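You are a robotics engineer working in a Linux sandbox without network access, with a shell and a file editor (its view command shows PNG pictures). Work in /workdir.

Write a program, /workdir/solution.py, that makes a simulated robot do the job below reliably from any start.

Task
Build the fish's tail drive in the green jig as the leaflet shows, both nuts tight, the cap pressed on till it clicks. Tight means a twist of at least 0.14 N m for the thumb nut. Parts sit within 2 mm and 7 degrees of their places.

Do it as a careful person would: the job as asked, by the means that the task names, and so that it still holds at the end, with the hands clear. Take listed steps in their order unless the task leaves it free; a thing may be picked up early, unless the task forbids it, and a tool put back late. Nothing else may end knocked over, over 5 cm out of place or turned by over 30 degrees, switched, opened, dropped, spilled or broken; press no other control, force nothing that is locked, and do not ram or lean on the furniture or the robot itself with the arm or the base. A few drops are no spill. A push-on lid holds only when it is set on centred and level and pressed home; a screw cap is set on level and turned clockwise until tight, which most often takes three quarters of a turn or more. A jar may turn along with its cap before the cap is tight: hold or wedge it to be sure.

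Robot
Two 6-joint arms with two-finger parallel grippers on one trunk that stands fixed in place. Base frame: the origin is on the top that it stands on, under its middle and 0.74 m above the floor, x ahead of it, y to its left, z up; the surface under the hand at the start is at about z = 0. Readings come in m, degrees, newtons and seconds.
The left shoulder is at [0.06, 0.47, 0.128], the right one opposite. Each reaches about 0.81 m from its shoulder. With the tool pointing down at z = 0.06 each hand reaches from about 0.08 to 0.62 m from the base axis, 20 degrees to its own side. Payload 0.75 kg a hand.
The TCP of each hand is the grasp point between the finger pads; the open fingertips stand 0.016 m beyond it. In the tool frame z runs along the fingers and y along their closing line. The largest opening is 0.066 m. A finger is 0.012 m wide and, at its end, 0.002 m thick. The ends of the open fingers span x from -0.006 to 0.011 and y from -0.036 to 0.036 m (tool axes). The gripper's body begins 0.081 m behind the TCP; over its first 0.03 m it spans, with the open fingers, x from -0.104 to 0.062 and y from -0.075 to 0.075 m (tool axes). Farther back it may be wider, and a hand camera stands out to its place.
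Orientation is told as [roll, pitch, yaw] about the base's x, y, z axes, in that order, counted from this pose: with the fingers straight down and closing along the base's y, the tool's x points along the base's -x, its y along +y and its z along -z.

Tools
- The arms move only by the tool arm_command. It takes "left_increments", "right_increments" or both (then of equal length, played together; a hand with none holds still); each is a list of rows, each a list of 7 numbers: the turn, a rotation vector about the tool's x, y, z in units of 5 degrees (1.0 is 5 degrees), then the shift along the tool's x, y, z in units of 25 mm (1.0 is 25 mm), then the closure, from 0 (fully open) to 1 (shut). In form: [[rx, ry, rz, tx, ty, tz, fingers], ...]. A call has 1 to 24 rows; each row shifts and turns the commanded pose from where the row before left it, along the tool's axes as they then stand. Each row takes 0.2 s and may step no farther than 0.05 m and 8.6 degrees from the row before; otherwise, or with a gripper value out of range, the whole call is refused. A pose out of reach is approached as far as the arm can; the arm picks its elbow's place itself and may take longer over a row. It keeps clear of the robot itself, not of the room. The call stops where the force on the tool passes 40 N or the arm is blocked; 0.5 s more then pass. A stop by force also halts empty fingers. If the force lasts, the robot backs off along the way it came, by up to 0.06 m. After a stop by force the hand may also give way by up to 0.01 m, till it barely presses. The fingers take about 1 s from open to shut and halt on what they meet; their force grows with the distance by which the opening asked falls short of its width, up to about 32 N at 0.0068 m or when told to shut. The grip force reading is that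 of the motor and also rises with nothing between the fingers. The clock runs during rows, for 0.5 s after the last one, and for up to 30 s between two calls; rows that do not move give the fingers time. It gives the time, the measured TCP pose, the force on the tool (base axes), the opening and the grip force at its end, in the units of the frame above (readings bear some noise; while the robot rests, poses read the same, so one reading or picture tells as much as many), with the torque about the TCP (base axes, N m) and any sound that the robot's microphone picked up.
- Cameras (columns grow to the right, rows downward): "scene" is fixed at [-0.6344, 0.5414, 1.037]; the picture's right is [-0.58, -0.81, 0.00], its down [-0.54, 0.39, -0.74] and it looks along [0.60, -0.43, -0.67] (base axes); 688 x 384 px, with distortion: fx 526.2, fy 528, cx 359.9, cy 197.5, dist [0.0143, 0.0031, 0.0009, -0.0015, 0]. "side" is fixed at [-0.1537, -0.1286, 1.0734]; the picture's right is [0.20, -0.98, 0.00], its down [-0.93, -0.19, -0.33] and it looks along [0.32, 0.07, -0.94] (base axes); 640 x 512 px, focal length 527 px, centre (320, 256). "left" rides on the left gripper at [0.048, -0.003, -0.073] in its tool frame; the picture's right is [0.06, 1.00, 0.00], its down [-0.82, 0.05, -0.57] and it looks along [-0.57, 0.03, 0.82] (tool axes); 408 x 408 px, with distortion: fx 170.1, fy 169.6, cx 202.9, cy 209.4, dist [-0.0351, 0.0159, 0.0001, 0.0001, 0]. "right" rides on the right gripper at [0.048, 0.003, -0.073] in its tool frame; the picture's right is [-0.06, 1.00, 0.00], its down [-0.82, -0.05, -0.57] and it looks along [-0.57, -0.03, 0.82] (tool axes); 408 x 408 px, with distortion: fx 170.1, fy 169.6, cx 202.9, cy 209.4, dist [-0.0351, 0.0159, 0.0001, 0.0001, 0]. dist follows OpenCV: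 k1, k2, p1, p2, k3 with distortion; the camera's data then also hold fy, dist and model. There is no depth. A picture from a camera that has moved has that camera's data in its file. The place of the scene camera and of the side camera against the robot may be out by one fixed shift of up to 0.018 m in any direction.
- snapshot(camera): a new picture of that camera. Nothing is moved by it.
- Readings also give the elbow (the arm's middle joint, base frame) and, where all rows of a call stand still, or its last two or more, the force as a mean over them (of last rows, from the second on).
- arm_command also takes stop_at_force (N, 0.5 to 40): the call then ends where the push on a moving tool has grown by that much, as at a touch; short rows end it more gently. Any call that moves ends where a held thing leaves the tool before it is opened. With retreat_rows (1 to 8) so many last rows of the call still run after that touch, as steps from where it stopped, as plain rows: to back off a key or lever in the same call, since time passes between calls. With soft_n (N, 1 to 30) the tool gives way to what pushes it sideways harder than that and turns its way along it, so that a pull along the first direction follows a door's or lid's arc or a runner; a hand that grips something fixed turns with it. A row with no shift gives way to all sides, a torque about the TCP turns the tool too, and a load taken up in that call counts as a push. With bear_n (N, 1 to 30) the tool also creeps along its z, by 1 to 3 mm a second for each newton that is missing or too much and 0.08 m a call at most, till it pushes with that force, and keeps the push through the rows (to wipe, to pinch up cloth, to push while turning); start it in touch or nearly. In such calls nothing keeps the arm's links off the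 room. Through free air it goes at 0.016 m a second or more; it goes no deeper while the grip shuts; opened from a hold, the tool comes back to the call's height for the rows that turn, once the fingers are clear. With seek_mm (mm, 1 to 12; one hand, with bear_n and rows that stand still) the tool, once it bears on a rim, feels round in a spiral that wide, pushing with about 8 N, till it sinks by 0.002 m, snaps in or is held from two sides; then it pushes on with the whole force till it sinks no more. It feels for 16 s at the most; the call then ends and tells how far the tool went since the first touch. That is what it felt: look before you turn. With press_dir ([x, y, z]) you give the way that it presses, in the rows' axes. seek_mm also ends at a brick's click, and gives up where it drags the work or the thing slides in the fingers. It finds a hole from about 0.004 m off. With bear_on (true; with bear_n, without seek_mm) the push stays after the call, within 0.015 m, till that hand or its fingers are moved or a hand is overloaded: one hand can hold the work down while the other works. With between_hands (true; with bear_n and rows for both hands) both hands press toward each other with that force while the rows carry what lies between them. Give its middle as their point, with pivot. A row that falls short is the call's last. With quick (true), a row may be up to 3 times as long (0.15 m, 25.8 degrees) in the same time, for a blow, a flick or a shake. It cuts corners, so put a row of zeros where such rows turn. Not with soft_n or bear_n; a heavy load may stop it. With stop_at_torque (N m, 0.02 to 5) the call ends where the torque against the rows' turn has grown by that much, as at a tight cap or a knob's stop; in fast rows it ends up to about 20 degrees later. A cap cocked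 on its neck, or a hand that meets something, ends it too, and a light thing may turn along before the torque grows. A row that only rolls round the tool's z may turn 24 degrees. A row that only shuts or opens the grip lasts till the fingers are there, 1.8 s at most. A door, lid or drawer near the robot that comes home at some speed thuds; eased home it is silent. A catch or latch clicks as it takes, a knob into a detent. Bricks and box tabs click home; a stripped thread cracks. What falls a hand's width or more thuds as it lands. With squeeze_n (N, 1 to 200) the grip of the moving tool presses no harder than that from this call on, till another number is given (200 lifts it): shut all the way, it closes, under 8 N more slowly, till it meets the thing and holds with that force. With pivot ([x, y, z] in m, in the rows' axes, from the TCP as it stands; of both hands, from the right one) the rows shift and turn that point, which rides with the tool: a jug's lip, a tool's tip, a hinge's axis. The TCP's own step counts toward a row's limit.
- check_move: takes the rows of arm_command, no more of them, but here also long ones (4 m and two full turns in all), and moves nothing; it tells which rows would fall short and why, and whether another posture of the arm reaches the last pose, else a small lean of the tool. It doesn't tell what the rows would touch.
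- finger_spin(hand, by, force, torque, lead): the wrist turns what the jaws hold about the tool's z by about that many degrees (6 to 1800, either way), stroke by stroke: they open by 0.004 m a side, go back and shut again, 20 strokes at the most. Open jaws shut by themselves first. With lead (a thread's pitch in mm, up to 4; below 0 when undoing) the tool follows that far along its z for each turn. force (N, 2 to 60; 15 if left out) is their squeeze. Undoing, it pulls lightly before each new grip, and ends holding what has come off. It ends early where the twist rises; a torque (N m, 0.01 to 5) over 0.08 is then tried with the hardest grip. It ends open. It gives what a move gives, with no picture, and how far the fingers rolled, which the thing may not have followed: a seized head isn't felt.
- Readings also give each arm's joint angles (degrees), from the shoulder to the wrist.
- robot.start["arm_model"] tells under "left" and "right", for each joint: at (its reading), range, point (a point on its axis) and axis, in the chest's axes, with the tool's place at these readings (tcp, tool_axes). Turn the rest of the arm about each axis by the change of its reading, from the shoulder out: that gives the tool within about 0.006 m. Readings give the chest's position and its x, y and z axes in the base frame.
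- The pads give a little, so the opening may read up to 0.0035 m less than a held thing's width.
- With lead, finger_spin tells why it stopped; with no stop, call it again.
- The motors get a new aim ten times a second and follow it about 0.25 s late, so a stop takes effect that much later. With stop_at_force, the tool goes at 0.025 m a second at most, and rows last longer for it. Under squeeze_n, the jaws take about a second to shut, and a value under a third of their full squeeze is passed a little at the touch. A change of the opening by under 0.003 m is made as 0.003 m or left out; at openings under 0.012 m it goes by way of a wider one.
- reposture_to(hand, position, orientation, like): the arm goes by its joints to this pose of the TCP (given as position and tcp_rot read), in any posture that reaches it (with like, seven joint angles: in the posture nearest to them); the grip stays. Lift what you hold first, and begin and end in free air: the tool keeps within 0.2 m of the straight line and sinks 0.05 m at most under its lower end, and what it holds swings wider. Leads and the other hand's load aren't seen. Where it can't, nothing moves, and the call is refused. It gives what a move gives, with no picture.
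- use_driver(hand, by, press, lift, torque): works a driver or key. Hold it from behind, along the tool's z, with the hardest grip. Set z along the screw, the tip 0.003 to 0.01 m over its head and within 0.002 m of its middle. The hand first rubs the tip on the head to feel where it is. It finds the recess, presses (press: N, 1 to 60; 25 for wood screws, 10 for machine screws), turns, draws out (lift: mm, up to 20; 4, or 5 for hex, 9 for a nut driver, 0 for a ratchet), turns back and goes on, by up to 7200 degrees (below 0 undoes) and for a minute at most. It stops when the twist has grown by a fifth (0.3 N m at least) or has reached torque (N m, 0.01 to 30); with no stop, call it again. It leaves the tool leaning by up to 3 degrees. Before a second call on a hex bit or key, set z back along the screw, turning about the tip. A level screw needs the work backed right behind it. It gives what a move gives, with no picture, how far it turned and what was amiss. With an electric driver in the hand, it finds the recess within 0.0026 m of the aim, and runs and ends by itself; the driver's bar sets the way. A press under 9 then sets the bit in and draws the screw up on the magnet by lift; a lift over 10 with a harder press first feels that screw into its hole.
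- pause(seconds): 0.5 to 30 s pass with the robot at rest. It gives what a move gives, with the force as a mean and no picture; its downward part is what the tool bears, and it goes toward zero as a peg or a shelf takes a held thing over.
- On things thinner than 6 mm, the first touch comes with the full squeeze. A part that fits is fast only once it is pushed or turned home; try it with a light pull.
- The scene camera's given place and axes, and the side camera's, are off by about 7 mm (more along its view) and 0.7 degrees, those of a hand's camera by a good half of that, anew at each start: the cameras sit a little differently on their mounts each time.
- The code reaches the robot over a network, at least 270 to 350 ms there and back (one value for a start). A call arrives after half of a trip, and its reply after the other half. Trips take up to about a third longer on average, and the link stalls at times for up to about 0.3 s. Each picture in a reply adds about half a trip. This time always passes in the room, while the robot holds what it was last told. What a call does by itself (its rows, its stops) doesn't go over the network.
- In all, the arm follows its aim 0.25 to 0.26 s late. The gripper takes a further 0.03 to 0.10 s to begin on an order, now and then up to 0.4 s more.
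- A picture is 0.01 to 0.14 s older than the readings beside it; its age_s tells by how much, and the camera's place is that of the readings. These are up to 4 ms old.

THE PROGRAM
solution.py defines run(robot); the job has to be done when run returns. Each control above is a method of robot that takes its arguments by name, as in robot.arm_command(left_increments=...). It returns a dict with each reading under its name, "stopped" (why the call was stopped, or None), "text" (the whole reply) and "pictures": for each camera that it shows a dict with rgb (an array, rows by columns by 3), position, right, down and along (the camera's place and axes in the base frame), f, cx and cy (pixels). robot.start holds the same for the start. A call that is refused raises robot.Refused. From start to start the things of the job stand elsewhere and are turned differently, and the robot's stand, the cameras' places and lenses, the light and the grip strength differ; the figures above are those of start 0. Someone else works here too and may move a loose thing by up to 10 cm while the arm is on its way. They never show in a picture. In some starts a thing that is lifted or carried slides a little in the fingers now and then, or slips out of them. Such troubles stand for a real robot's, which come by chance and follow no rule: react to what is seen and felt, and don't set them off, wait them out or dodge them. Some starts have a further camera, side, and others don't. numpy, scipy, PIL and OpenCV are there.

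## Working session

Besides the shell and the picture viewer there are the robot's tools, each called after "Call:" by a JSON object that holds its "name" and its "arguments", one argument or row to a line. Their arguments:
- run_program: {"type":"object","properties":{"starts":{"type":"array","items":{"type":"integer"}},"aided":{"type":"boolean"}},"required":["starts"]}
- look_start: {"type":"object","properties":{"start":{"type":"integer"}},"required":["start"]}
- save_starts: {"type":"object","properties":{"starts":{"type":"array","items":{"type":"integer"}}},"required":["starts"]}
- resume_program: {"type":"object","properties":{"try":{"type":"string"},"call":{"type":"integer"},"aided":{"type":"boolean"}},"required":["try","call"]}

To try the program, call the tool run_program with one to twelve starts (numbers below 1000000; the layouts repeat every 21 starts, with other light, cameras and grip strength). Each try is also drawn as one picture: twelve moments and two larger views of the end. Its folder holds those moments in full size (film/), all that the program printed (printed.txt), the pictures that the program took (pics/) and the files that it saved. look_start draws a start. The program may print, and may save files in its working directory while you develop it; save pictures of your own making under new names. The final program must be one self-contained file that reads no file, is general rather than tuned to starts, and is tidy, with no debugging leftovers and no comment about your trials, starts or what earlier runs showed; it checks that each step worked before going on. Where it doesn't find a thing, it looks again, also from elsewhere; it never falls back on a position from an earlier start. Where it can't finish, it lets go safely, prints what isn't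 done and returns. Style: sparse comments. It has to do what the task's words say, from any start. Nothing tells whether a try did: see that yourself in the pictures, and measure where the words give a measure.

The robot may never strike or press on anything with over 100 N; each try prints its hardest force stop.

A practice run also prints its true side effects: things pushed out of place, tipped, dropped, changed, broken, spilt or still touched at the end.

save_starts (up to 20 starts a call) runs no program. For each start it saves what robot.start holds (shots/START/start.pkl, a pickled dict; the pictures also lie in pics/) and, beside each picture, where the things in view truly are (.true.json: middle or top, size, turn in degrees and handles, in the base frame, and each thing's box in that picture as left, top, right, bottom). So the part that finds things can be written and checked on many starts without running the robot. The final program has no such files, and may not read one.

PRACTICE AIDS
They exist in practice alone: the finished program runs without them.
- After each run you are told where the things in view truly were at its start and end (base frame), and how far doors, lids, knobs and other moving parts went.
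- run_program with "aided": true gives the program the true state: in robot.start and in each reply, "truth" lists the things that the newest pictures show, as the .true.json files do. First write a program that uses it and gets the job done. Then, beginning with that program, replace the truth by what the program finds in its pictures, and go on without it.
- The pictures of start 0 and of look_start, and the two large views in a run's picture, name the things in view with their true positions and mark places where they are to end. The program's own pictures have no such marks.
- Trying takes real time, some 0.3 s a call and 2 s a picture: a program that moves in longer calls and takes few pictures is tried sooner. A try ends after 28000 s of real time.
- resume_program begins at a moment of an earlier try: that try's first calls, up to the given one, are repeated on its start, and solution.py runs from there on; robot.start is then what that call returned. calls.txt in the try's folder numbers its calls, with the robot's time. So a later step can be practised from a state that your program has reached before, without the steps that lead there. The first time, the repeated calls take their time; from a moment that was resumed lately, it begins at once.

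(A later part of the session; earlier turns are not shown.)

```bash
cd /workdir; cat src/a_geom.py src/b_mesh.py src/c_parts.py
```

```text
"""Builds the fish's tail drive in the green jig.

Every part is located by fitting a rendered model to pictures of the hand cameras. The same
fits calibrate the arms, and tell after each step whether the part has gone home.
"""
import copy

import cv2
import numpy as np
from scipy import sparse
from scipy.linalg import block_diag
from scipy.spatial import KDTree
from scipy.spatial.transform import Rotation

MM = 0.001
DEG = np.pi / 180
DOWN = np.diag([-1.0, 1.0, -1.0])
UP = np.array([0.0, 0.0, 1.0])


# ---------------------------------------------------------------- geometry

def turn(v):
    return cv2.Rodrigues(np.asarray(v, float))[0]


def turn_vector(R):
    return Rotation.from_matrix(R).as_rotvec()


def spin(angle):
    return turn([0, 0, angle])


def pose(R=None, p=(0, 0, 0)):
    T = np.eye(4)
    if R is not None:
        T[:3, :3] = R
    T[:3, 3] = p
    return T


def shift(x=0.0, y=0.0, z=0.0):
    return pose(None, (x, y, z))


def flat(x, y, z, yaw):
    return pose(spin(yaw), (x, y, z))


def inv(T):
    return pose(T[:3, :3].T, -T[:3, :3].T @ T[:3, 3])


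def twist(v):
    return pose(turn(v[3:6]), v[:3])


def untwist(T):
    return np.r_[T[:3, 3], turn_vector(T[:3, :3])]


def apply(T, points):
    return np.asarray(points, float) @ T[:3, :3].T + T[:3, 3]


def yaw_of(T):
    return np.arctan2(T[1, 0] - T[0, 1], T[0, 0] + T[1, 1])


def tilt_of(T):
    return np.arccos(np.clip(T[2, 2], -1, 1))


def wrap(angle, period=2 * np.pi):
    return (angle + period / 2) % period - period / 2


def norm(v):
    return float(np.linalg.norm(v))


def jacobian(function, x, step=1e-6):
    base = function(x)
    return base, np.stack([(function(x + step * e) - base) / step for e in np.eye(len(x))], -1)


# ---------------------------------------------------------------- meshes (sizes in mm)

class Mesh:
    """Quads, each with shading terms whose colours are fitted to the picture."""

    def __init__(self, paint):
        self.paint = paint
        self.faces, self.terms, self.paints = [], [], []

    def quad(self, group, corners, smooth=False):
        v = np.array(corners, float)
        n = np.cross(v[2] - v[0], v[3] - v[1])
        if norm(n) < 1e-9:
            return
        n /= norm(n)
        if smooth and abs(n[2]) < 0.95:
            terms = {(group, 'side'): 1.0, (group, 'x'): n[0], (group, 'y'): n[1]}
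        else:
            terms = {(group, *np.round(n * 1.4).astype(int).tolist()): 1.0}
        self.faces.append(v * MM)
        self.terms.append(terms)
        self.paints.append(self.paint)

    def band(self, group, lower, upper, smooth=False):
        for i in range(len(lower)):
            j = (i + 1) % len(lower)
            self.quad(group, [lower[i], lower[j], upper[j], upper[i]], smooth)

    def lid(self, group, loop):
        for i in range(1, len(loop) - 1, 2):
            self.quad(group, [loop[0], loop[i], loop[i + 1], loop[min(i + 2, len(loop) - 1)]])

    def loft(self, group, loops, smooth=False):
        for lower, upper in zip(loops, loops[1:]):
            self.band(group, lower, upper, smooth)
        self.lid(group, loops[-1])
        self.lid(group, loops[0][::-1])

    def box(self, group, x0, x1, y0, y1, z0, z1):
        (x0, x1), (y0, y1) = sorted((x0, x1)), sorted((y0, y1))
        outline = [(x0, y0), (x1, y0), (x1, y1), (x0, y1)]
        self.loft(group, [lift(outline, z0), lift(outline, z1)])

    def lathe(self, group, x, y, profile, n=16):
        self.loft(group, [lift(circle(r, n, x, y), z) for r, z in profile], True)

    def ring(self, group, outer, inner, z0, z1, smooth=True, walls=True):
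        if walls:
            self.band(group, lift(outer, z0), lift(outer, z1), smooth)
        self.band(group, lift(outer, z1), lift(inner, z1))
        self.band(group + ' bore', lift(inner, z1), lift(inner, z0), smooth)
        self.band(group, lift(inner, z0), lift(outer, z0))

    def pierced(self, group, length, width, height, holes):
        """A bar along x; each hole is (x, outline about that x)."""
        rim = [(-length / 2, -width / 2), (length / 2, -width / 2), (length / 2, width / 2), (-length / 2, width / 2)]
        self.band(group, lift(rim, 0), lift(rim, height))
        cuts = [-length / 2]
        for x, outline in holes:
            half = np.abs(outline).max() + 0.5
            cell = outline / np.abs(outline).max(1)[:, None] * [half, width / 2]
            self.ring(group, cell + [x, 0], outline + [x, 0], 0, height, len(outline) > 4, False)
            cuts += [x - half, x + half]
        cuts.append(length / 2)
        for x0, x1 in zip(cuts[::2], cuts[1::2]):
            self.quad(group, lift([(x0, -width / 2), (x1, -width / 2), (x1, width / 2), (x0, width / 2)], height))

    def finish(self):
        self.faces, self.paints = np.array(self.faces), np.array(self.paints)
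        self.keys = list(dict.fromkeys(k for terms in self.terms for k in terms))
        self.shading = np.array([[terms.get(k, 0.0) for k in self.keys] for terms in self.terms], np.float32)
        _, first, group = np.unique(self.shading, axis=0, return_index=True, return_inverse=True)
        self.alike = first[group.ravel()]
        corners = self.faces.reshape(-1, 3)
        self.low, self.high = corners.min(0), corners.max(0)
        self.points = np.unique(corners.round(4), axis=0)
        pitch = np.clip(norm(self.high - self.low) / 25, 3 * MM, 15 * MM)
        cloud = [self.points]
        for a, b, c, d in self.faces:
            u, v = (np.linspace(0, 1, int(max(norm(p - q), norm(r - s)) / pitch) + 2)[:, None]
                    for p, q, r, s in ((a, b, d, c), (a, d, b, c)))
            cloud.append(((a + u * (b - a)) * (1 - v[:, None]) + (d + u * (c - d)) * v[:, None]).reshape(-1, 3))
        cloud = np.concatenate(cloud)
        self.cloud = cloud[np.unique(np.round(cloud / pitch), axis=0, return_index=True)[1]]
        return self


def lift(outline, z):
    return np.c_[np.asarray(outline, float), np.full(len(outline), float(z))]


def circle(r, n, x=0.0, y=0.0):
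    a = np.arange(n) * 2 * np.pi / n
    r = r / np.cos(np.pi / n) ** (2 / 3)
    return np.c_[x + r * np.cos(a), y + r * np.sin(a)]


def toothed(root, tip, teeth, first=0, count=None):
    steps = np.arange(first, first + (count or teeth))[:, None] + [-0.32, -0.15, 0.15, 0.32]
    a = steps.ravel() * 2 * np.pi / teeth
    return np.tile([root, tip, tip, root], len(steps))[:, None] * np.c_[np.cos(a), np.sin(a)]


def shrunk(outline, r):
    return r * outline / np.linalg.norm(outline, axis=1)[:, None]


def finger_mesh(side):
    # height, front edge, back edge, inner face, outer face
    levels = [(-84.1, 15.4, -24.6, 10.1, 25.0), (-59.4, 19.4, -18.7, 7.55, 25.0), (-57.2, 24.4, -23.7, 7.3, 25.0),
              (-54.1, 26.7, -25.9, 7.0, 25.6), (-50.6, 27.5, -25.9, 6.63, 25.5), (-47.0, 27.3, -24.7, 6.27, 24.9),
              (-43.5, 23.4, -23.3, 5.9, 24.3), (-38.9, 19.1, -21.5, 5.44, 25.95), (15.8, 8.42, -1.57, -0.18, 1.59)]
    loops = [lift([(front, side * inner), (front, side * outer), (back, side * outer), (back, side * inner)][::side], z)
             for z, front, back, inner, outer in levels]
    m = Mesh('black')
    for i, (lower, upper) in enumerate(zip(loops, loops[1:])):
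        for k in range(4):
            m.quad('inner' if k == 3 else f'rim {i}', [lower[k], lower[(k + 1) % 4], upper[(k + 1) % 4], upper[k]])
    m.lid('tip', loops[-1])
    return m.finish()


def jig_mesh():
    m = Mesh('green')
    m.box('plate', -91.6, 91.6, -37.85, 37.85, 0.5, 10)
    for s in (-1, 1):
        m.box(f'wall {s}', s * 80.9, s * 86.65, -32.65, 32.65, 10, 15.4)
        for k in (-1, 1):
            m.box(f'wall {s}', s * 50.3, s * 80.9, k * 26.9, k * 32.65, 10, 15.4)
        m.box(f'tab {s}', s * 91.6, s * 113.7, -12.1, 12.1, 0.5, 4.6)
    m.paint = 'none'
    for s in (-1, 1):
        m.lathe(f'screw {s}', s * 103.9, 0, [(4.6, 4.6), (4.6, 7.3)])
    return m.finish()


def pin(r, z0, z1):
    return [(r, z0), (r, z1 - 0.7), (r - 0.6, z1)]


def chassis_mesh():
    m = Mesh('grey')
    m.box('plate', -80, 80, -26.05, 26.05, 0, 4)
    for k in (-1, 1):
        m.box(f'rail {k}', -29.5, 29.5, k * 26.05, k * 23.1, 4, 12.3)
        m.lathe(f'post {k}', k * 71.1, 0, [(5.5, 4), (5.5, 28.9)])
        m.lathe('stop', 47.4, k * 8.4, [(1.8, 4), (1.8, 24)], 12)
        m.box('side', -61.1, -55.2, k * 10.8, k * 13.2, 4, 10.5)
        m.box('side', -36.4, -30.5, k * 10.8, k * 13.2, 4, 10.5)
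        m.box('front', -30.5, -28.1, k * 4.8, k * 13.2, 4, 11)
    m.box('back', -63.5, -61.1, -13.2, 13.2, 4, 12)
    for x, foot, top in ((-12.5, 4, 15.6), (7.5, 11, 23.6), (34.5, 18.3, 28.6)):
        if foot > 4:
            m.lathe(f'boss {x}', x, 0, [(4.2, 4), (4.2, foot)])
        m.lathe(f'pin {x}', x, 0, pin(2, foot, top), 12)
    m.paint = 'steel'
    for k in (-1, 1):
        m.lathe(f'stud {k}', k * 71.1, 0, pin(2.8, 28.9, 46.9))
    return m.finish()


def motor_mesh():
    def along(outline, *ends):
        return [np.c_[np.full(len(outline), x), outline[:, 0], outline[:, 1] + 7.5] for x in ends]

    def can(r, half):
        a = np.arcsin(half / r) * np.linspace(-1, 1, 4)
        side = r * np.c_[np.cos(a), np.sin(a)]
        return np.r_[side, -side]

    m = Mesh('red')
    m.loft('end', along(can(9.75, 7.3), -19.25, -15.3))
    m.paint = 'steel'
    m.loft('can', along(can(9.95, 7.5), -15.3, 9.5))
    m.loft('shaft', along(circle(1, 6), 9.5, 13.5))
    m.paint = 'brass'
    m.loft('pinion', along(circle(3.08, 10), 13.5, 19))
    return m.finish()


def gear_mesh(paint, teeth, pitch, top):
    m = Mesh(paint)
    outline = toothed(pitch - 1.05, pitch + 1, teeth)
    roots = np.stack([outline[0::4], outline[3::4]], 1).reshape(-1, 2)
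    m.band('teeth', lift(outline, 0), lift(outline, 4.1))
    for k in range(0, len(outline), 4):
        m.quad('wheel', lift(outline[k:k + 4], 4.1))
    m.band('wheel', lift(roots, 4.1), lift(shrunk(roots, 4), 4.1))
    m.lid('wheel', lift(circle(pitch - 1, 16), 0)[::-1])
    m.ring('pinion', circle(5.25, 16), circle(2.15, 16), 4.1, top)
    return m.finish()


def sector_mesh():
    m = Mesh('red')
    outline, apex = -toothed(21.05, 22.9, 360 / 8.15, -4, 9), (5.7, 0)
    loop = np.r_[outline, [apex]]
    m.band('teeth', lift(loop, 0), lift(loop, 3.8))
    for k in range(0, len(outline), 4):
        m.quad('sector', lift(outline[k:k + 4], 3.8))
        m.quad('sector', lift([apex, outline[k], outline[k + 3], outline[min(k + 4, len(outline) - 1)]], 3.8))
    m.lathe('hub', 0, 0, [(6.33, 0), (6.33, 17.8)])
    m.box('tail', 0, 16.8, -2.9, 2.9, 0, 3.75)
    m.box('square', -3.97, 3.97, -3.97, 3.97, 17.8, 24.5)
    m.lathe('peg', 0, 0, pin(2.35, 24.5, 33.7), 12)
    return m.finish()


def bridge_mesh():
    m = Mesh('grey')
    m.pierced('bar', 159.8, 23.95, 5.8, [(-71.1, circle(3.3, 16)), (34.5, circle(7.05, 16)), (71.1, circle(3.3, 16))])
    return m.finish()


def rest_mesh():
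    m = Mesh('wood')
    for k in (-1, 1):
        m.box(f'foot {k}', k * 57.3, k * 47.7, -24.8, 24.8, 0, 12)
    m.box('spine', -47.7, 47.7, -8, 8, 0, 11)
    return m.finish()


def nut_mesh():
    m = Mesh('brass')
    m.lathe('collar', 0, 0, [(8.4, 0), (8.4, 4.3)])
    m.band('knurl', lift(circle(10.55, 24), 4.3), lift(circle(10.55, 24), 15.8), True)
    m.band('top', lift(circle(10.55, 24), 15.8), lift(circle(4.1, 24), 15.8))
    m.paint = 'none'
    m.band('sink', lift(circle(4.1, 24), 15.8), lift(circle(3.25, 24), 14.9), True)
    m.band('bore', lift(circle(3.25, 24), 14.9), lift(circle(3.25, 24), 0), True)
    return m.finish()


def arm_mesh():
    m = Mesh('white')
    m.pierced('bar', 90, 16.3, 8.5, [(0, 4.05 * np.array([(1, 1), (-1, 1), (-1, -1), (1, -1.0)]))])
    for k in (-1, 1):
        m.lathe(f'peg {k}', k * 37, 0, pin(2.15, 8.5, 22.5), 12)
    return m.finish()


def cap_mesh():
    m = Mesh('blue')
    m.lathe('cap', 0, 0, [(7, 0), (7, 11.3), (5.5, 12.6)], 24)
    return m.finish()


def stand_mesh():
    m = Mesh('wood')
    m.box('block', -54.8, 54.8, -29.8, 29.8, 0, 12)
    m.paint = 'none'
    for k in (-1, 1):
        m.lathe('pin', k * 37, 0, [(1.8, 12), (1.8, 24)], 8)
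    return m.finish()


def fin_mesh():
    def upright(outline, y):
        return np.array([(x, y, z) for x, z in outline])

    m = Mesh('orange')
    section = [(-5.9, 20), (5.9, 20), (5.9, 29.7), (4.5, 31.1), (-4.5, 31.1), (-5.9, 29.7)]
    m.loft('bar', [np.array([(x, y, z) for y, z in section]) for x in (-43.2, 43.2)])
    foot, tip, knee = (43, 31.1), (99.4, 162.6), (47.4, 142.6)
    half = [(0, 31.1), foot, tip, knee, (0, 133.5)]
    for k in (-1, 1):
        m.lathe(f'socket {k}', k * 37, 0, [(5.5, 0), (5.5, 20)])
        m.loft(f'rib {k}', [lift(circle(1.45, 4, k * x, 0), z) for x, z in (foot, tip)])
        outline = np.array(half) * [k, 1]
        for side in (-1, 1):
            for piece in ([0, 1, 3, 4], [1, 2, 3, 3]):
                m.quad('sail', upright(outline[piece], -0.15 * side)[::side * k])
        for edge in (outline[2:4], outline[3:5]):
            m.quad('rim', np.r_[upright(edge, 0.15), upright(edge[::-1], -0.15)][::k])
    return m.finish()


def leaflet_mesh():
    m = Mesh('white')
    m.loft('card', [np.array([(x, -96, 0), (x, 96, 0), (x, 1, 265), (x, -1, 265)]) for x in (-210, 210)])
    return m.finish()


def foot_mesh():
    m = Mesh('none')
    m.loft('plate', [lift(circle(0.95 * 113, 8) @ spin(np.pi / 8)[:2, :2], z) for z in (0, 12)])
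    m.lathe('column', 0, 0, [(68, 12), (68, 150)], 14)
    return m.finish()


def post_mesh():
    m = Mesh('none')
    m.lathe('post', 0, 0, [(45, 0), (45, 30), (24, 45), (24, 560)], 14)
    return m.finish()


FINGERS = [finger_mesh(1), finger_mesh(-1)]
MESH = dict(jig=jig_mesh(), chassis=chassis_mesh(), motor=motor_mesh(), crown=gear_mesh('white', 28, 13.05, 15.9),
            middle=gear_mesh('blue', 32, 15, 15.1), sector=sector_mesh(), bridge=bridge_mesh(), rest=rest_mesh(),
            nut=nut_mesh(), arm=arm_mesh(), cap=cap_mesh(), stand=stand_mesh(), fin=fin_mesh(), leaflet=leaflet_mesh(),
            foot=foot_mesh(), post=post_mesh())
```

```bash
cd /workdir; cat src/d_fit.py src/e_search.py src/f_chain.py
```

```text
# ---------------------------------------------------------------- rendering and model fitting

class View:
    """An undistorted picture."""

    def __init__(self, picture, blur=0.7):
        self.f, self.cx, self.cy = (float(picture[k]) for k in ('f', 'cx', 'cy'))
        rgb = np.asarray(picture['rgb'])[:, :, :3].astype(np.float32)
        self.h, self.w = rgb.shape[:2]
        ideal = np.array([[self.f, 0, self.cx], [0, self.f, self.cy], [0, 0, 1]])
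        real = ideal.copy()
        real[1, 1] = picture.get('fy', self.f)
        maps = cv2.initUndistortRectifyMap(real, np.asarray(picture.get('dist', np.zeros(5)), float), None,
                                           ideal, (self.w, self.h), cv2.CV_32FC1)
        self.rgb = cv2.remap(rgb, *maps, cv2.INTER_CUBIC, borderMode=cv2.BORDER_REPLICATE)
        axes = np.array([picture['right'], picture['down'], picture['along']], float).T
        u, _, vt = np.linalg.svd(axes)
        self.given = pose(u @ vt, picture['position'])
        self.blur, self.maps = blur, {}

    def project(self, points):
        points = np.asarray(points, float)
        return points[..., :2] / np.maximum(points[..., 2:], 1e-3) * self.f + [self.cx, self.cy]

    def ray(self, u, v):
        return np.array([(u - self.cx) / self.f, (v - self.cy) / self.f, 1.0])

    def window(self, points, margin):
        points = points[points[:, 2] > 0.01]
        if not len(points):
            return None
        uv = self.project(points)
        x0, y0 = np.maximum(np.floor(uv.min(0) - margin), 0).astype(int)
        x1, y1 = np.minimum(np.ceil(uv.max(0) + margin), [self.w, self.h]).astype(int)
        return (x0, y0, x1 - x0, y1 - y0) if min(x1 - x0, y1 - y0) > 4 else None


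def spread(counts):
    owner = np.repeat(np.arange(len(counts)), counts)
    return owner, np.arange(len(owner)) - np.repeat(np.cumsum(counts) - counts, counts)


def raster(view, quads, window, fine):
    """Index of the nearest quad (0 for none, else index + 1) and inverse depth, at `fine` samples a pixel."""
    w, h = int(window[2] * fine), int(window[3] * fine)
    step = 1 / (fine * view.f)
    x0 = (window[0] - 0.5 - view.cx) / view.f + step / 2
    y0 = (window[1] - 0.5 - view.cy) / view.f + step / 2
    normal = np.cross(quads[:, 2] - quads[:, 0], quads[:, 3] - quads[:, 1])
    offset = (normal * quads[:, 0]).sum(1)
    shown = np.flatnonzero((offset < -1e-13) & (quads[:, :, 2].max(1) > 0.005))
    q, plane = quads[shown], normal[shown] / offset[shown, None]
    rows = (q[:, :, 1] / np.maximum(q[:, :, 2], 1e-6) - y0) / step
    behind = q[:, :, 2].min(1) < 0.001
    top = np.where(behind, 0, np.ceil(rows.min(1)).clip(0, h)).astype(int)
    end = np.where(behind, h, (np.floor(rows.max(1)) + 1).clip(0, h)).astype(int)
    face, row = spread(np.maximum(end - top, 0))
    row += top[face]
    y = y0 + row * step
    edges = np.cross(np.roll(q, -1, 1), q)[face]
    a, rest = edges[:, :, 0], edges[:, :, 1] * y[:, None] + edges[:, :, 2]
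    a = np.where(np.abs(a) < 1e-20, 1e-20, a)
    bound = np.where(np.abs(edges).sum(2) > 0, (-rest / a - x0) / step, -1.0)
    left = np.ceil(np.where(a > 0, bound, -1).max(1)).clip(0, w).astype(int)
    right = (np.floor(np.where(a < 0, bound, w).min(1)) + 1).clip(0, w).astype(int)
    counts = np.maximum(right - left, 0)
    run = np.arange(counts.sum()) - np.repeat(np.cumsum(counts) - counts, counts)
    near = plane[face, 0] * (x0 + left * step) + plane[face, 1] * y + plane[face, 2]
    start = (np.clip(near * 2 ** 24, 0, 2 ** 40).astype(np.int64) << 14) + shown[face] + 1
    slope = np.clip(plane[face, 0] * step * 2 ** 24, -2 ** 30, 2 ** 30).astype(np.int64) << 14
    buffer = np.zeros(w * h, np.int64)
    np.maximum.at(buffer, np.repeat(row * w + left, counts) + run,
                  np.repeat(start, counts) + np.repeat(slope, counts) * run)
    buffer = buffer.reshape(h, w)
    return (buffer & 0x3FFF).astype(np.int32), (buffer >> 14).astype(np.float32) / 2 ** 24


def smooth(image, sigma):
    if sigma < 0.2:
        return image
    return cv2.GaussianBlur(image, (0, 0), sigma, borderType=cv2.BORDER_REPLICATE).reshape(image.shape)


class Match:
    """Compares the edges of rendered bodies, each a (mesh, pose in the camera), with a picture."""

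    def __init__(self, view, bodies, window, scale=1, fine=3):
        self.view, self.bodies, self.scale, self.fine = view, bodies, scale, fine
        x0, y0 = window[:2]
        self.w, self.h = w, h = max(window[2] // scale, 1), max(window[3] // scale, 1)
        self.window = (x0, y0, w * scale, h * scale)
        quads = np.concatenate([apply(T, mesh.faces) for mesh, T in bodies])
        index, self.nearness = raster(view, quads, self.window, fine / scale + 1e-9)
        starts = np.cumsum([1] + [len(mesh.faces) for mesh, _ in bodies])
        self.alike = np.concatenate([[0]] + [mesh.alike + k for (mesh, _), k in zip(bodies, starts)]).astype(np.int32)
        self.index = self.alike[index]
        self.owner = np.r_[-1, np.repeat(np.arange(len(bodies)), [len(mesh.faces) for mesh, _ in bodies])]
        self.shading = sparse.block_diag([np.zeros((1, 1))] + [m.shading for m, _ in bodies], 'csr', np.float32)
        self.picture = cv2.resize(view.rgb[y0:y0 + h * scale, x0:x0 + w * scale], (w, h),
                                  interpolation=cv2.INTER_AREA)
        self.sigma = np.hypot(view.blur / scale, 0.5)
        self.edges = self.find_edges()
        marks = np.zeros(h * w, np.uint8)
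        for edge in self.edges:
            marks[edge[0]] = 1
        self.used = np.flatnonzero(cv2.dilate(marks.reshape(h, w), np.ones((5, 5), np.uint8)))
        self.solve_colours()

    def find_edges(self):
        found = []
        for axis, (dy, dx) in enumerate(((0, 1), (1, 0))):
            rows, cols = self.index.shape
            y, x = np.nonzero(self.index[:rows - dy, :cols - dx] != self.index[dy:, dx:])
            a, b = self.index[y, x], self.index[y + dy, x + dx]
            na, nb = self.nearness[y, x], self.nearness[y + dy, x + dx]
            owner = self.owner[np.where(na > nb, a, b)]
            u = (x + 0.5 + dx / 2) * self.scale / self.fine + self.window[0] - 0.5
            v = (y + 0.5 + dy / 2) * self.scale / self.fine + self.window[1] - 0.5
            cell = y // self.fine * self.w + x // self.fine
            across = (x + dx) // self.fine + (y + dy) // self.fine * self.w
            found.append((cell, across, a, b, owner, (u - self.view.cx) / self.view.f,
                          (v - self.view.cy) / self.view.f, np.maximum(na, nb), axis))
        return found

    def band_pass(self, image, sigma):
        low = smooth(image, sigma)
        return (low - smooth(low, 1.6)).reshape(self.w * self.h, -1)[self.used]

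    def coverage(self):
        n = self.fine
        by_pixel = self.index.reshape(self.h, n, self.w, n).transpose(0, 2, 1, 3).ravel()
        return sparse.csr_matrix((np.full(len(by_pixel), 1 / n ** 2, np.float32), by_pixel,
                                  np.arange(0, len(by_pixel) + 1, n * n)), (self.w * self.h, len(self.owner)))

    def solve_colours(self):
        self.seen = self.band_pass(self.picture, 0.5)
        self.colours = np.zeros((len(self.owner), 3), np.float32)
        self.error, self.weight, self.noise = self.seen, np.ones(len(self.used), np.float32), 1.0
        self.cover = self.coverage()
        terms = (self.cover @ self.shading).tocsc()
        present = np.flatnonzero(np.diff(terms.indptr))
        if not len(present) or len(self.used) < 20:
            return
        basis = np.hstack([self.band_pass(terms[:, some].toarray(order='C').reshape(self.h, self.w, -1), self.sigma)
                           for some in np.array_split(present, len(present) // 16 + 1)])
        for _ in range(3):
            weighted = basis.T * self.weight
            solution = np.linalg.solve(weighted @ basis + 0.01 * np.eye(len(present)), weighted @ self.seen)
            self.error = self.seen - basis @ solution.astype(np.float32)
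            power = (self.error ** 2).mean(1)
            self.noise = max(float(np.sqrt(np.median(power))) * 1.3, 0.15)
            local = np.zeros(self.h * self.w, np.float32)
            local[self.used] = power
            local = smooth(local.reshape(self.h, self.w), 1.2).ravel()[self.used]
            self.weight = 1 / (1 + local / (2 * self.noise) ** 2)
        self.colours = (self.shading[:, present] @ solution).astype(np.float32)

    def slopes(self, body):
        """Change of the band-passed rendering with a twist of that body in the camera frame."""
        total = np.zeros((self.h * self.w, 18), np.float32)
        for cell, across, a, b, owner, x, y, near, axis in self.edges:
            k = np.flatnonzero(owner == body)
            x, y, near, zero = x[k], y[k], near[k], np.zeros(len(k))
            flow = ([near, zero, -x * near, -x * y, 1 + x * x, -y] if axis == 0 else
                    [zero, near, -y * near, -1 - y * y, x * y, x])
            jump = (self.colours[a[k]] - self.colours[b[k]]) * (self.view.f / self.scale / self.fine / 2)
            change = (jump[:, :, None] * np.stack(flow, 1)[:, None, :]).reshape(-1, 18).astype(np.float32)
            both = sparse.csc_matrix((np.ones(2 * len(k), np.float32), np.c_[cell[k], across[k]].ravel(),
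                                      np.arange(0, 2 * len(k) + 1, 2)), (self.h * self.w, len(k)))
            total += both @ change
        return self.band_pass(total.reshape(self.h, self.w, 18), self.sigma).reshape(-1, 6)

    def mask(self, body):
        return (self.cover @ (self.owner == body).astype(np.float32)).reshape(self.h, self.w)

    def gain(self):
        """Edge energy that the rendering explains."""
        return float((self.seen ** 2).sum() - (self.error ** 2).sum())

    def share(self, body):
        """Part of the edge energy along that body's edges that the rendering explains."""
        near = np.zeros(self.h * self.w, np.float32)
        for edge in self.edges:
            near[edge[0][edge[4] == body]] = 1
        near = cv2.dilate(near.reshape(self.h, self.w), np.ones((3, 3), np.uint8)).ravel()[self.used]
        return float(1 - (near @ (self.error ** 2).sum(1) + 1) / (near @ (self.seen ** 2).sum(1) + 1))


class Shot:
    """A view, the meshes in it, and their poses in the camera as a function of the unknowns."""

    def __init__(self, view, meshes, poses, framed=(0,), limit=None):
        self.view, self.meshes, self.poses, self.framed, self.limit = view, meshes, poses, framed, limit

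    def match(self, x, scale=1, window=None):
        placed = self.poses(x)
        window = window or self.frame(x, scale)
        if window is None:
            return None
        fine = 4 if window[2] * window[3] < 12000 * scale ** 2 else 3
        return Match(self.view, list(zip(self.meshes, placed)), window, scale, fine)

    def frame(self, x, scale=1):
        placed = self.poses(x)
        points = np.concatenate([apply(placed[i], self.meshes[i].points) for i in self.framed])
        window = self.view.window(points, 5 * scale + 2)
        if window and self.limit:
            x0, y0 = np.maximum(window[:2], self.limit[:2])
            x1, y1 = np.minimum(np.add(window[:2], window[2:]), np.add(self.limit[:2], self.limit[2:]))
            window = (x0, y0, x1 - x0, y1 - y0) if min(x1 - x0, y1 - y0) > 4 else None
        return window

    def equations(self, x, scale):
        self.last = match = self.match(x, scale)
        if match is None or len(match.used) < 20:
            return 0.0, 0.0
        placed = self.poses(x)
        moved = [self.poses(x + 1e-6 * e) for e in np.eye(len(x))]
        J = np.zeros((3 * len(match.used), len(x)), np.float32)
        for body, T in enumerate(placed):
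            D = np.array([m[body] @ inv(T) - np.eye(4) for m in moved]) / 1e-6
            chain = np.stack([D[:, 0, 3], D[:, 1, 3], D[:, 2, 3], D[:, 2, 1], D[:, 0, 2], D[:, 1, 0]])
            if np.abs(chain).max() > 1e-4:
                J += match.slopes(body) @ chain.astype(np.float32)
        # Neighbouring pixels and the three colours are far from independent.
        weighted = J.T * (np.repeat(match.weight, 3) / (match.noise ** 2 * 40))
        return (weighted @ J).astype(float), (weighted @ match.error.ravel()).astype(float)


def fit(shots, sigma, start=None, scales=(2, 1), rounds=8):
    """Gauss-Newton for unknowns with a prior of zero and the given spread; gives them and their information."""
    sigma = np.asarray(sigma, float)
    prior = np.diag(sigma ** -2.0) if sigma.ndim == 1 else np.linalg.inv(sigma)
    x = np.zeros(len(sigma)) if start is None else np.array(start, float)
    H = np.zeros_like(prior)
    for scale in scales:
        for _ in range(rounds):
            parts = [shot.equations(x, scale) for shot in shots]
            H = sum(p[0] for p in parts) + np.zeros_like(prior)
            step = np.linalg.solve(H + prior, sum(p[1] for p in parts) - prior @ x)
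            x = x + 1.2 * step
            if step @ (H + prior) @ step < (0.5 if scale == scales[-1] else 3.0):
                break
    return x, H


# ---------------------------------------------------------------- search by colour

# Limits of warmth, greenness and lightness against the table; each rises over its first and falls over its last pair.
PAINTS = {
    'green': ((-0.3, -0.2, 0.25, 0.4), (0.08, 0.2, 8, 9), (-9, -8, 8, 9)),
    'grey': ((0.04, 0.1, 0.26, 0.36), (-0.14, -0.1, 0.02, 0.05), (-2.4, -2.0, -0.15, 0.0)),
    'white': ((0.1, 0.2, 0.4, 0.5), (-0.08, -0.05, 0.06, 0.09), (-0.9, -0.45, 8, 9)),
    'steel': ((0.02, 0.08, 0.35, 0.5), (-0.14, -0.1, 0.04, 0.08), (-1.6, -1.2, 8, 9)),
    'red': ((0.2, 0.45, 8, 9), (-9, -8, -0.22, -0.1), (-9, -8, 8, 9)),
    'blue': ((-9, -8, -0.35, -0.12), (-9, -8, 0.03, 0.08), (-9, -8, 8, 9)),
    'brass': ((0.25, 0.55, 8, 9), (0.06, 0.14, 8, 9), (-9, -8, 8, 9)),
    'wood': ((0.3, 0.5, 1.0, 1.25), (-0.07, -0.02, 0.09, 0.14), (-9, -8, 8, 9)),
    'table': ((-0.16, -0.08, 0.07, 0.12), (-0.08, -0.04, 0.04, 0.08), (-1.1, -0.7, 8, 9)),
    'orange': ((0.65, 0.95, 8, 9), (-0.3, -0.22, 8, 9), (-9, -8, 8, 9)),
}
GLOSSY = ('steel', 'brass', 'orange')


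def tones(rgb):
    r, g, b = np.moveaxis(np.log(np.maximum(rgb, 0) + 8), -1, 0)
    return np.stack([r - b, g - (r + b) / 2, g], -1)


def table_tone(views):
    """The commonest pale tone on the working area."""
    samples = []
    for view in views:
        v, u = np.mgrid[4:view.h:4, 4:view.w:4].reshape(2, -1)
        rays = np.c_[(u - view.cx) / view.f, (v - view.cy) / view.f, np.ones(len(u))] @ view.pose[:3, :3].T
        spot = view.pose[:3, 3] - rays * view.pose[2, 3] / np.minimum(rays[:, 2:], -1e-3)
        tone = tones(smooth(view.rgb, 1.5)[v, u])
        samples.append(tone[(np.abs(spot[:, 0] - 0.18) < 0.18) & (np.abs(spot[:, 1]) < 0.42)
                            & (tone[:, 2] > 4.1) & (tone[:, 0] < 0.12) & (np.abs(tone[:, 1] - 0.03) < 0.08)])
    samples = np.concatenate(samples)
    middle = np.median(samples, 0)
    for _ in range(3):
        middle = np.median(samples[np.abs(samples[:, 0] - middle[0]) < 0.04], 0)
    return middle


def paint_map(view, paint):
    if paint not in view.maps:
        tone = tones(smooth(view.rgb, 0.6)) - view.table
        found = np.prod([np.interp(tone[..., i], limits, (0, 1, 1, 0)) for i, limits in enumerate(PAINTS[paint])], 0)
        if paint in GLOSSY:
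            found = np.maximum(found, (view.rgb[..., 0] > 238) & (tone[..., 2] > 0.2))
        view.maps[paint] = found.astype(np.float32)
    return view.maps[paint]


class Plan:
    """A view turned to look straight down, so that a level at the given height is true to scale."""

    def __init__(self, view, centre, height, reach, step):
        self.step, self.height, self.size = step, height, int(2 * reach / step) + 1
        self.corner = np.array([centre[0] - reach, centre[1] + reach])
        eye = view.pose[:3, 3]
        self.camera = inv(pose(np.diag([1.0, -1.0, -1.0]), eye))
        self.f = (eye[2] - height) / step
        self.cx, self.cy = (eye[0] - self.corner[0]) / step, (self.corner[1] - eye[1]) / step
        v, u = np.mgrid[:self.size, :self.size]
        local = apply(inv(view.pose), self.place(u, v))
        self.lookup = np.where(local[..., 2:] > 0.01, view.project(local), -9).clip(-9, 9999).astype(np.float32)
        self.view, self.maps = view, {}
        self.valid = self.warp(view.free)

    def place(self, u, v):
        return np.stack([self.corner[0] + u * self.step, self.corner[1] - v * self.step, 0 * u + self.height], -1)

    def warp(self, image):
        return cv2.remap(image, self.lookup, None, cv2.INTER_LINEAR)

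    def paint(self, paint):
        if paint not in self.maps:
            self.maps[paint] = self.warp(paint_map(self.view, paint) * self.view.free)
        return self.maps[paint]

    def score(self, mesh, T, reach):
        """Best likeness of the mesh's coloured outline when slid by up to reach, and the pose there."""
        local = apply(self.camera @ T, mesh.points)
        uv = local[:, :2] / np.maximum(local[:, 2:], 0.02) * self.f + [self.cx, self.cy]
        n = int(reach / self.step) + 1
        (x0, y0), (x1, y1) = np.maximum(uv.min(0) - 4, n).astype(int), np.minimum(uv.max(0) + 5, self.size - n).astype(int)
        if min(x1 - x0, y1 - y0) < 4:
            return -1.0, T
        index, _ = raster(self, apply(self.camera @ T, mesh.faces), (x0, y0, x1 - x0, y1 - y0), 1)
        cut = np.s_[y0 - n:y1 + n, x0 - n:x1 + n]
        total = weights = 0
        for paint in np.unique(mesh.paints):
            inside = np.r_[False, mesh.paints == paint][index].astype(np.float32)
            if paint not in PAINTS or inside.sum() < 3:
                continue
            around = cv2.dilate(inside, np.ones((7, 7), np.uint8)) - inside
            (a, seen_a), (b, seen_b) = ([cv2.matchTemplate(image[cut], mask, cv2.TM_CCORR) / (mask.sum() + 1e-3)
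                                         for image in (self.paint(paint), self.valid)] for mask in (inside, around))
            weight = inside.sum() ** 0.25
            total = total + weight * (a / np.maximum(seen_a, 0.7) - b / np.maximum(seen_b, 0.3))
            weights += weight
        if not weights:
            return -1.0, T
        _, best, _, (u, v) = cv2.minMaxLoc(total / weights)
        return best, shift((u - n) * self.step, (n - v) * self.step) @ T


def search(view, mesh, guess, reach, sweep):
    """Slides the mesh within reach and turns it within the sweep; gives (score, pose) of its best few places."""
    size = norm(mesh.high[:2] - mesh.low[:2])
    step = max(size / 70, 0.6 * norm(view.pose[:3, 3] - guess[:3, 3]) / view.f)
    points = apply(guess, mesh.points)
    height = np.median(points[:, 2]) if size < 0.06 else points[:, 2].min() + 0.005
    eye = view.pose[:3, 3]
    shadow = eye + (points - eye) * (eye[2] - height) / np.maximum(eye[2] - points[:, 2:], 0.03)
    span = min(np.linalg.norm(shadow[:, :2] - guess[:2, 3], axis=1).max() * 1.3, 0.35)
    plan = Plan(view, guess[:2, 3], height, span + 2 * reach + 8 * step, step)
    count = int(np.ceil(sweep / (12 * DEG)))
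    turns = (np.arange(count) - (count - 1) / 2) * sweep / count if count else [0.0]
    tried = sorted((plan.score(mesh, guess @ flat(0, 0, 0, a), reach) for a in turns), key=lambda t: -t[0])
    found = []
    for score, T in tried:
        if len(found) < 2 and all(abs(wrap(yaw_of(T) - yaw_of(other))) > 40 * DEG for _, other in found):
            for angle in (6 * DEG, 3 * DEG, 1.5 * DEG) if count else (0.0,):
                score, T = max((plan.score(mesh, T @ flat(0, 0, 0, a), 4 * step) for a in {0.0, angle, -angle}),
                               key=lambda t: t[0])
            found.append((score, T))
    return sorted(found, key=lambda t: -t[0])


def painted(view, meshes):
    """The view reduced to the meshes' paints; fits to it converge from far off."""
    plain = copy.copy(view)
    plain.rgb = np.zeros_like(view.rgb)
    for i, paint in enumerate(sorted({p for mesh in meshes for p in mesh.paints.tolist()} & set(PAINTS))):
        plain.rgb[..., i % 3] += 100 * paint_map(view, paint) * view.free
    return plain


# ---------------------------------------------------------------- kinematics

JOINTS = [0, 1, 3, 4, 5, 6]


def pointing_down(position, yaw):
    return pose(spin(yaw) @ DOWN, position)


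def heading(T):
    return yaw_of(T[:3, :3] @ DOWN)


class Chain:
    def __init__(self, model, chest):
        self.rest = np.array(model['at'])[JOINTS] * DEG
        self.limits = np.array(model['range'])[JOINTS].T * DEG
        self.points = np.array(model['point'])[JOINTS] + [0, 0, chest[2]]
        self.axes = np.array(model['axis'])[JOINTS]
        self.axes /= np.linalg.norm(self.axes, axis=1)[:, None]
        u, _, vt = np.linalg.svd(np.array(model['tool_axes']).T)
        self.end = pose(u @ vt, np.add(model['tcp'], [0, 0, chest[2]]))
        self.base, self.clockwise = self.points[1], np.sign(self.axes[5] @ self.end[:3, 2])
        self.span = norm(self.points[2] - self.base) + norm(self.points[4] - self.points[2])

    def links(self, q):
        """The tool's pose, and the direction and a point of each joint's axis."""
        R, t, axes, points = np.eye(3), np.zeros(3), [], []
        for axis, point, angle in zip(self.axes, self.points, q - self.rest):
            axes.append(R @ axis)
            points.append(R @ point + t)
            R = R @ turn(axis * angle)
            t = points[-1] - R @ point
        return pose(R, t) @ self.end, np.array(axes), np.array(points)

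    def tool(self, q):
        return self.links(q)[0]

    def torques(self, q):
        """Gravity's torque on each joint."""
        T, axes, points = self.links(q)
        masses = [(1, 0.8, 0.3 * points[1] + 0.7 * points[2]), (2, 0.35, 0.5 * (points[2] + points[3])),
                  (3, 0.4, 0.5 * (points[3] + points[4])), (4, 0.8, 0.6 * points[4] + 0.4 * T[:3, 3])]
        levers = np.array([sum((m * (c - points[j]) for link, m, c in masses if link >= j), np.zeros(3))
                           for j in range(6)])
        return 9.81 * (axes[:, 1] * levers[:, 0] - axes[:, 0] * levers[:, 1])

    def refine(self, goal, q):
        q = np.array(q, float)
        for _ in range(30):
            T, axes, points = self.links(q)
            error = np.r_[goal[:3, 3] - T[:3, 3], cv2.Rodrigues(goal[:3, :3] @ T[:3, :3].T)[0].ravel()]
            if norm(error) < 2e-5:
                return q
            J = np.vstack([np.cross(axes, T[:3, 3] - points).T, axes.T])
            step = np.linalg.solve(J.T @ J + 1e-7 * np.eye(6), J.T @ error)
            q += step * min(1, 0.5 / np.abs(step).max())
        return None

    def wrist(self, T):
        """Where the wrist is, from the shoulder, for a pose of the tool."""
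        return T[:3, 3] - norm(self.end[:3, 3] - self.points[4]) * T[:3, 2] - self.base

    def solve(self, goal, margin=3 * DEG):
        """Joint angles for a pose with the elbow up and the wrist bent down, or None."""
        wrist = self.wrist(goal)
        if norm(wrist) > self.span - 0.008:
            return None
        q = np.array([np.arctan2(wrist[1], wrist[0]) * self.axes[0, 2], 0.2, 1.4, 0, 1.54, 0])
        x_axis = self.tool(q)[:3, :3].T @ goal[:3, 0]
        q[5] = np.arctan2(x_axis[1], x_axis[0]) * self.clockwise
        q = self.refine(goal, q)
        if q is None:
            return None
        q[5] = wrap(q[5])
        return q if self.allows(q, margin) and q[4] > 15 * DEG else None

    def allows(self, q, margin=2 * DEG):
        return bool(np.all(q > self.limits[0] + margin) and np.all(q < self.limits[1] - margin))
```

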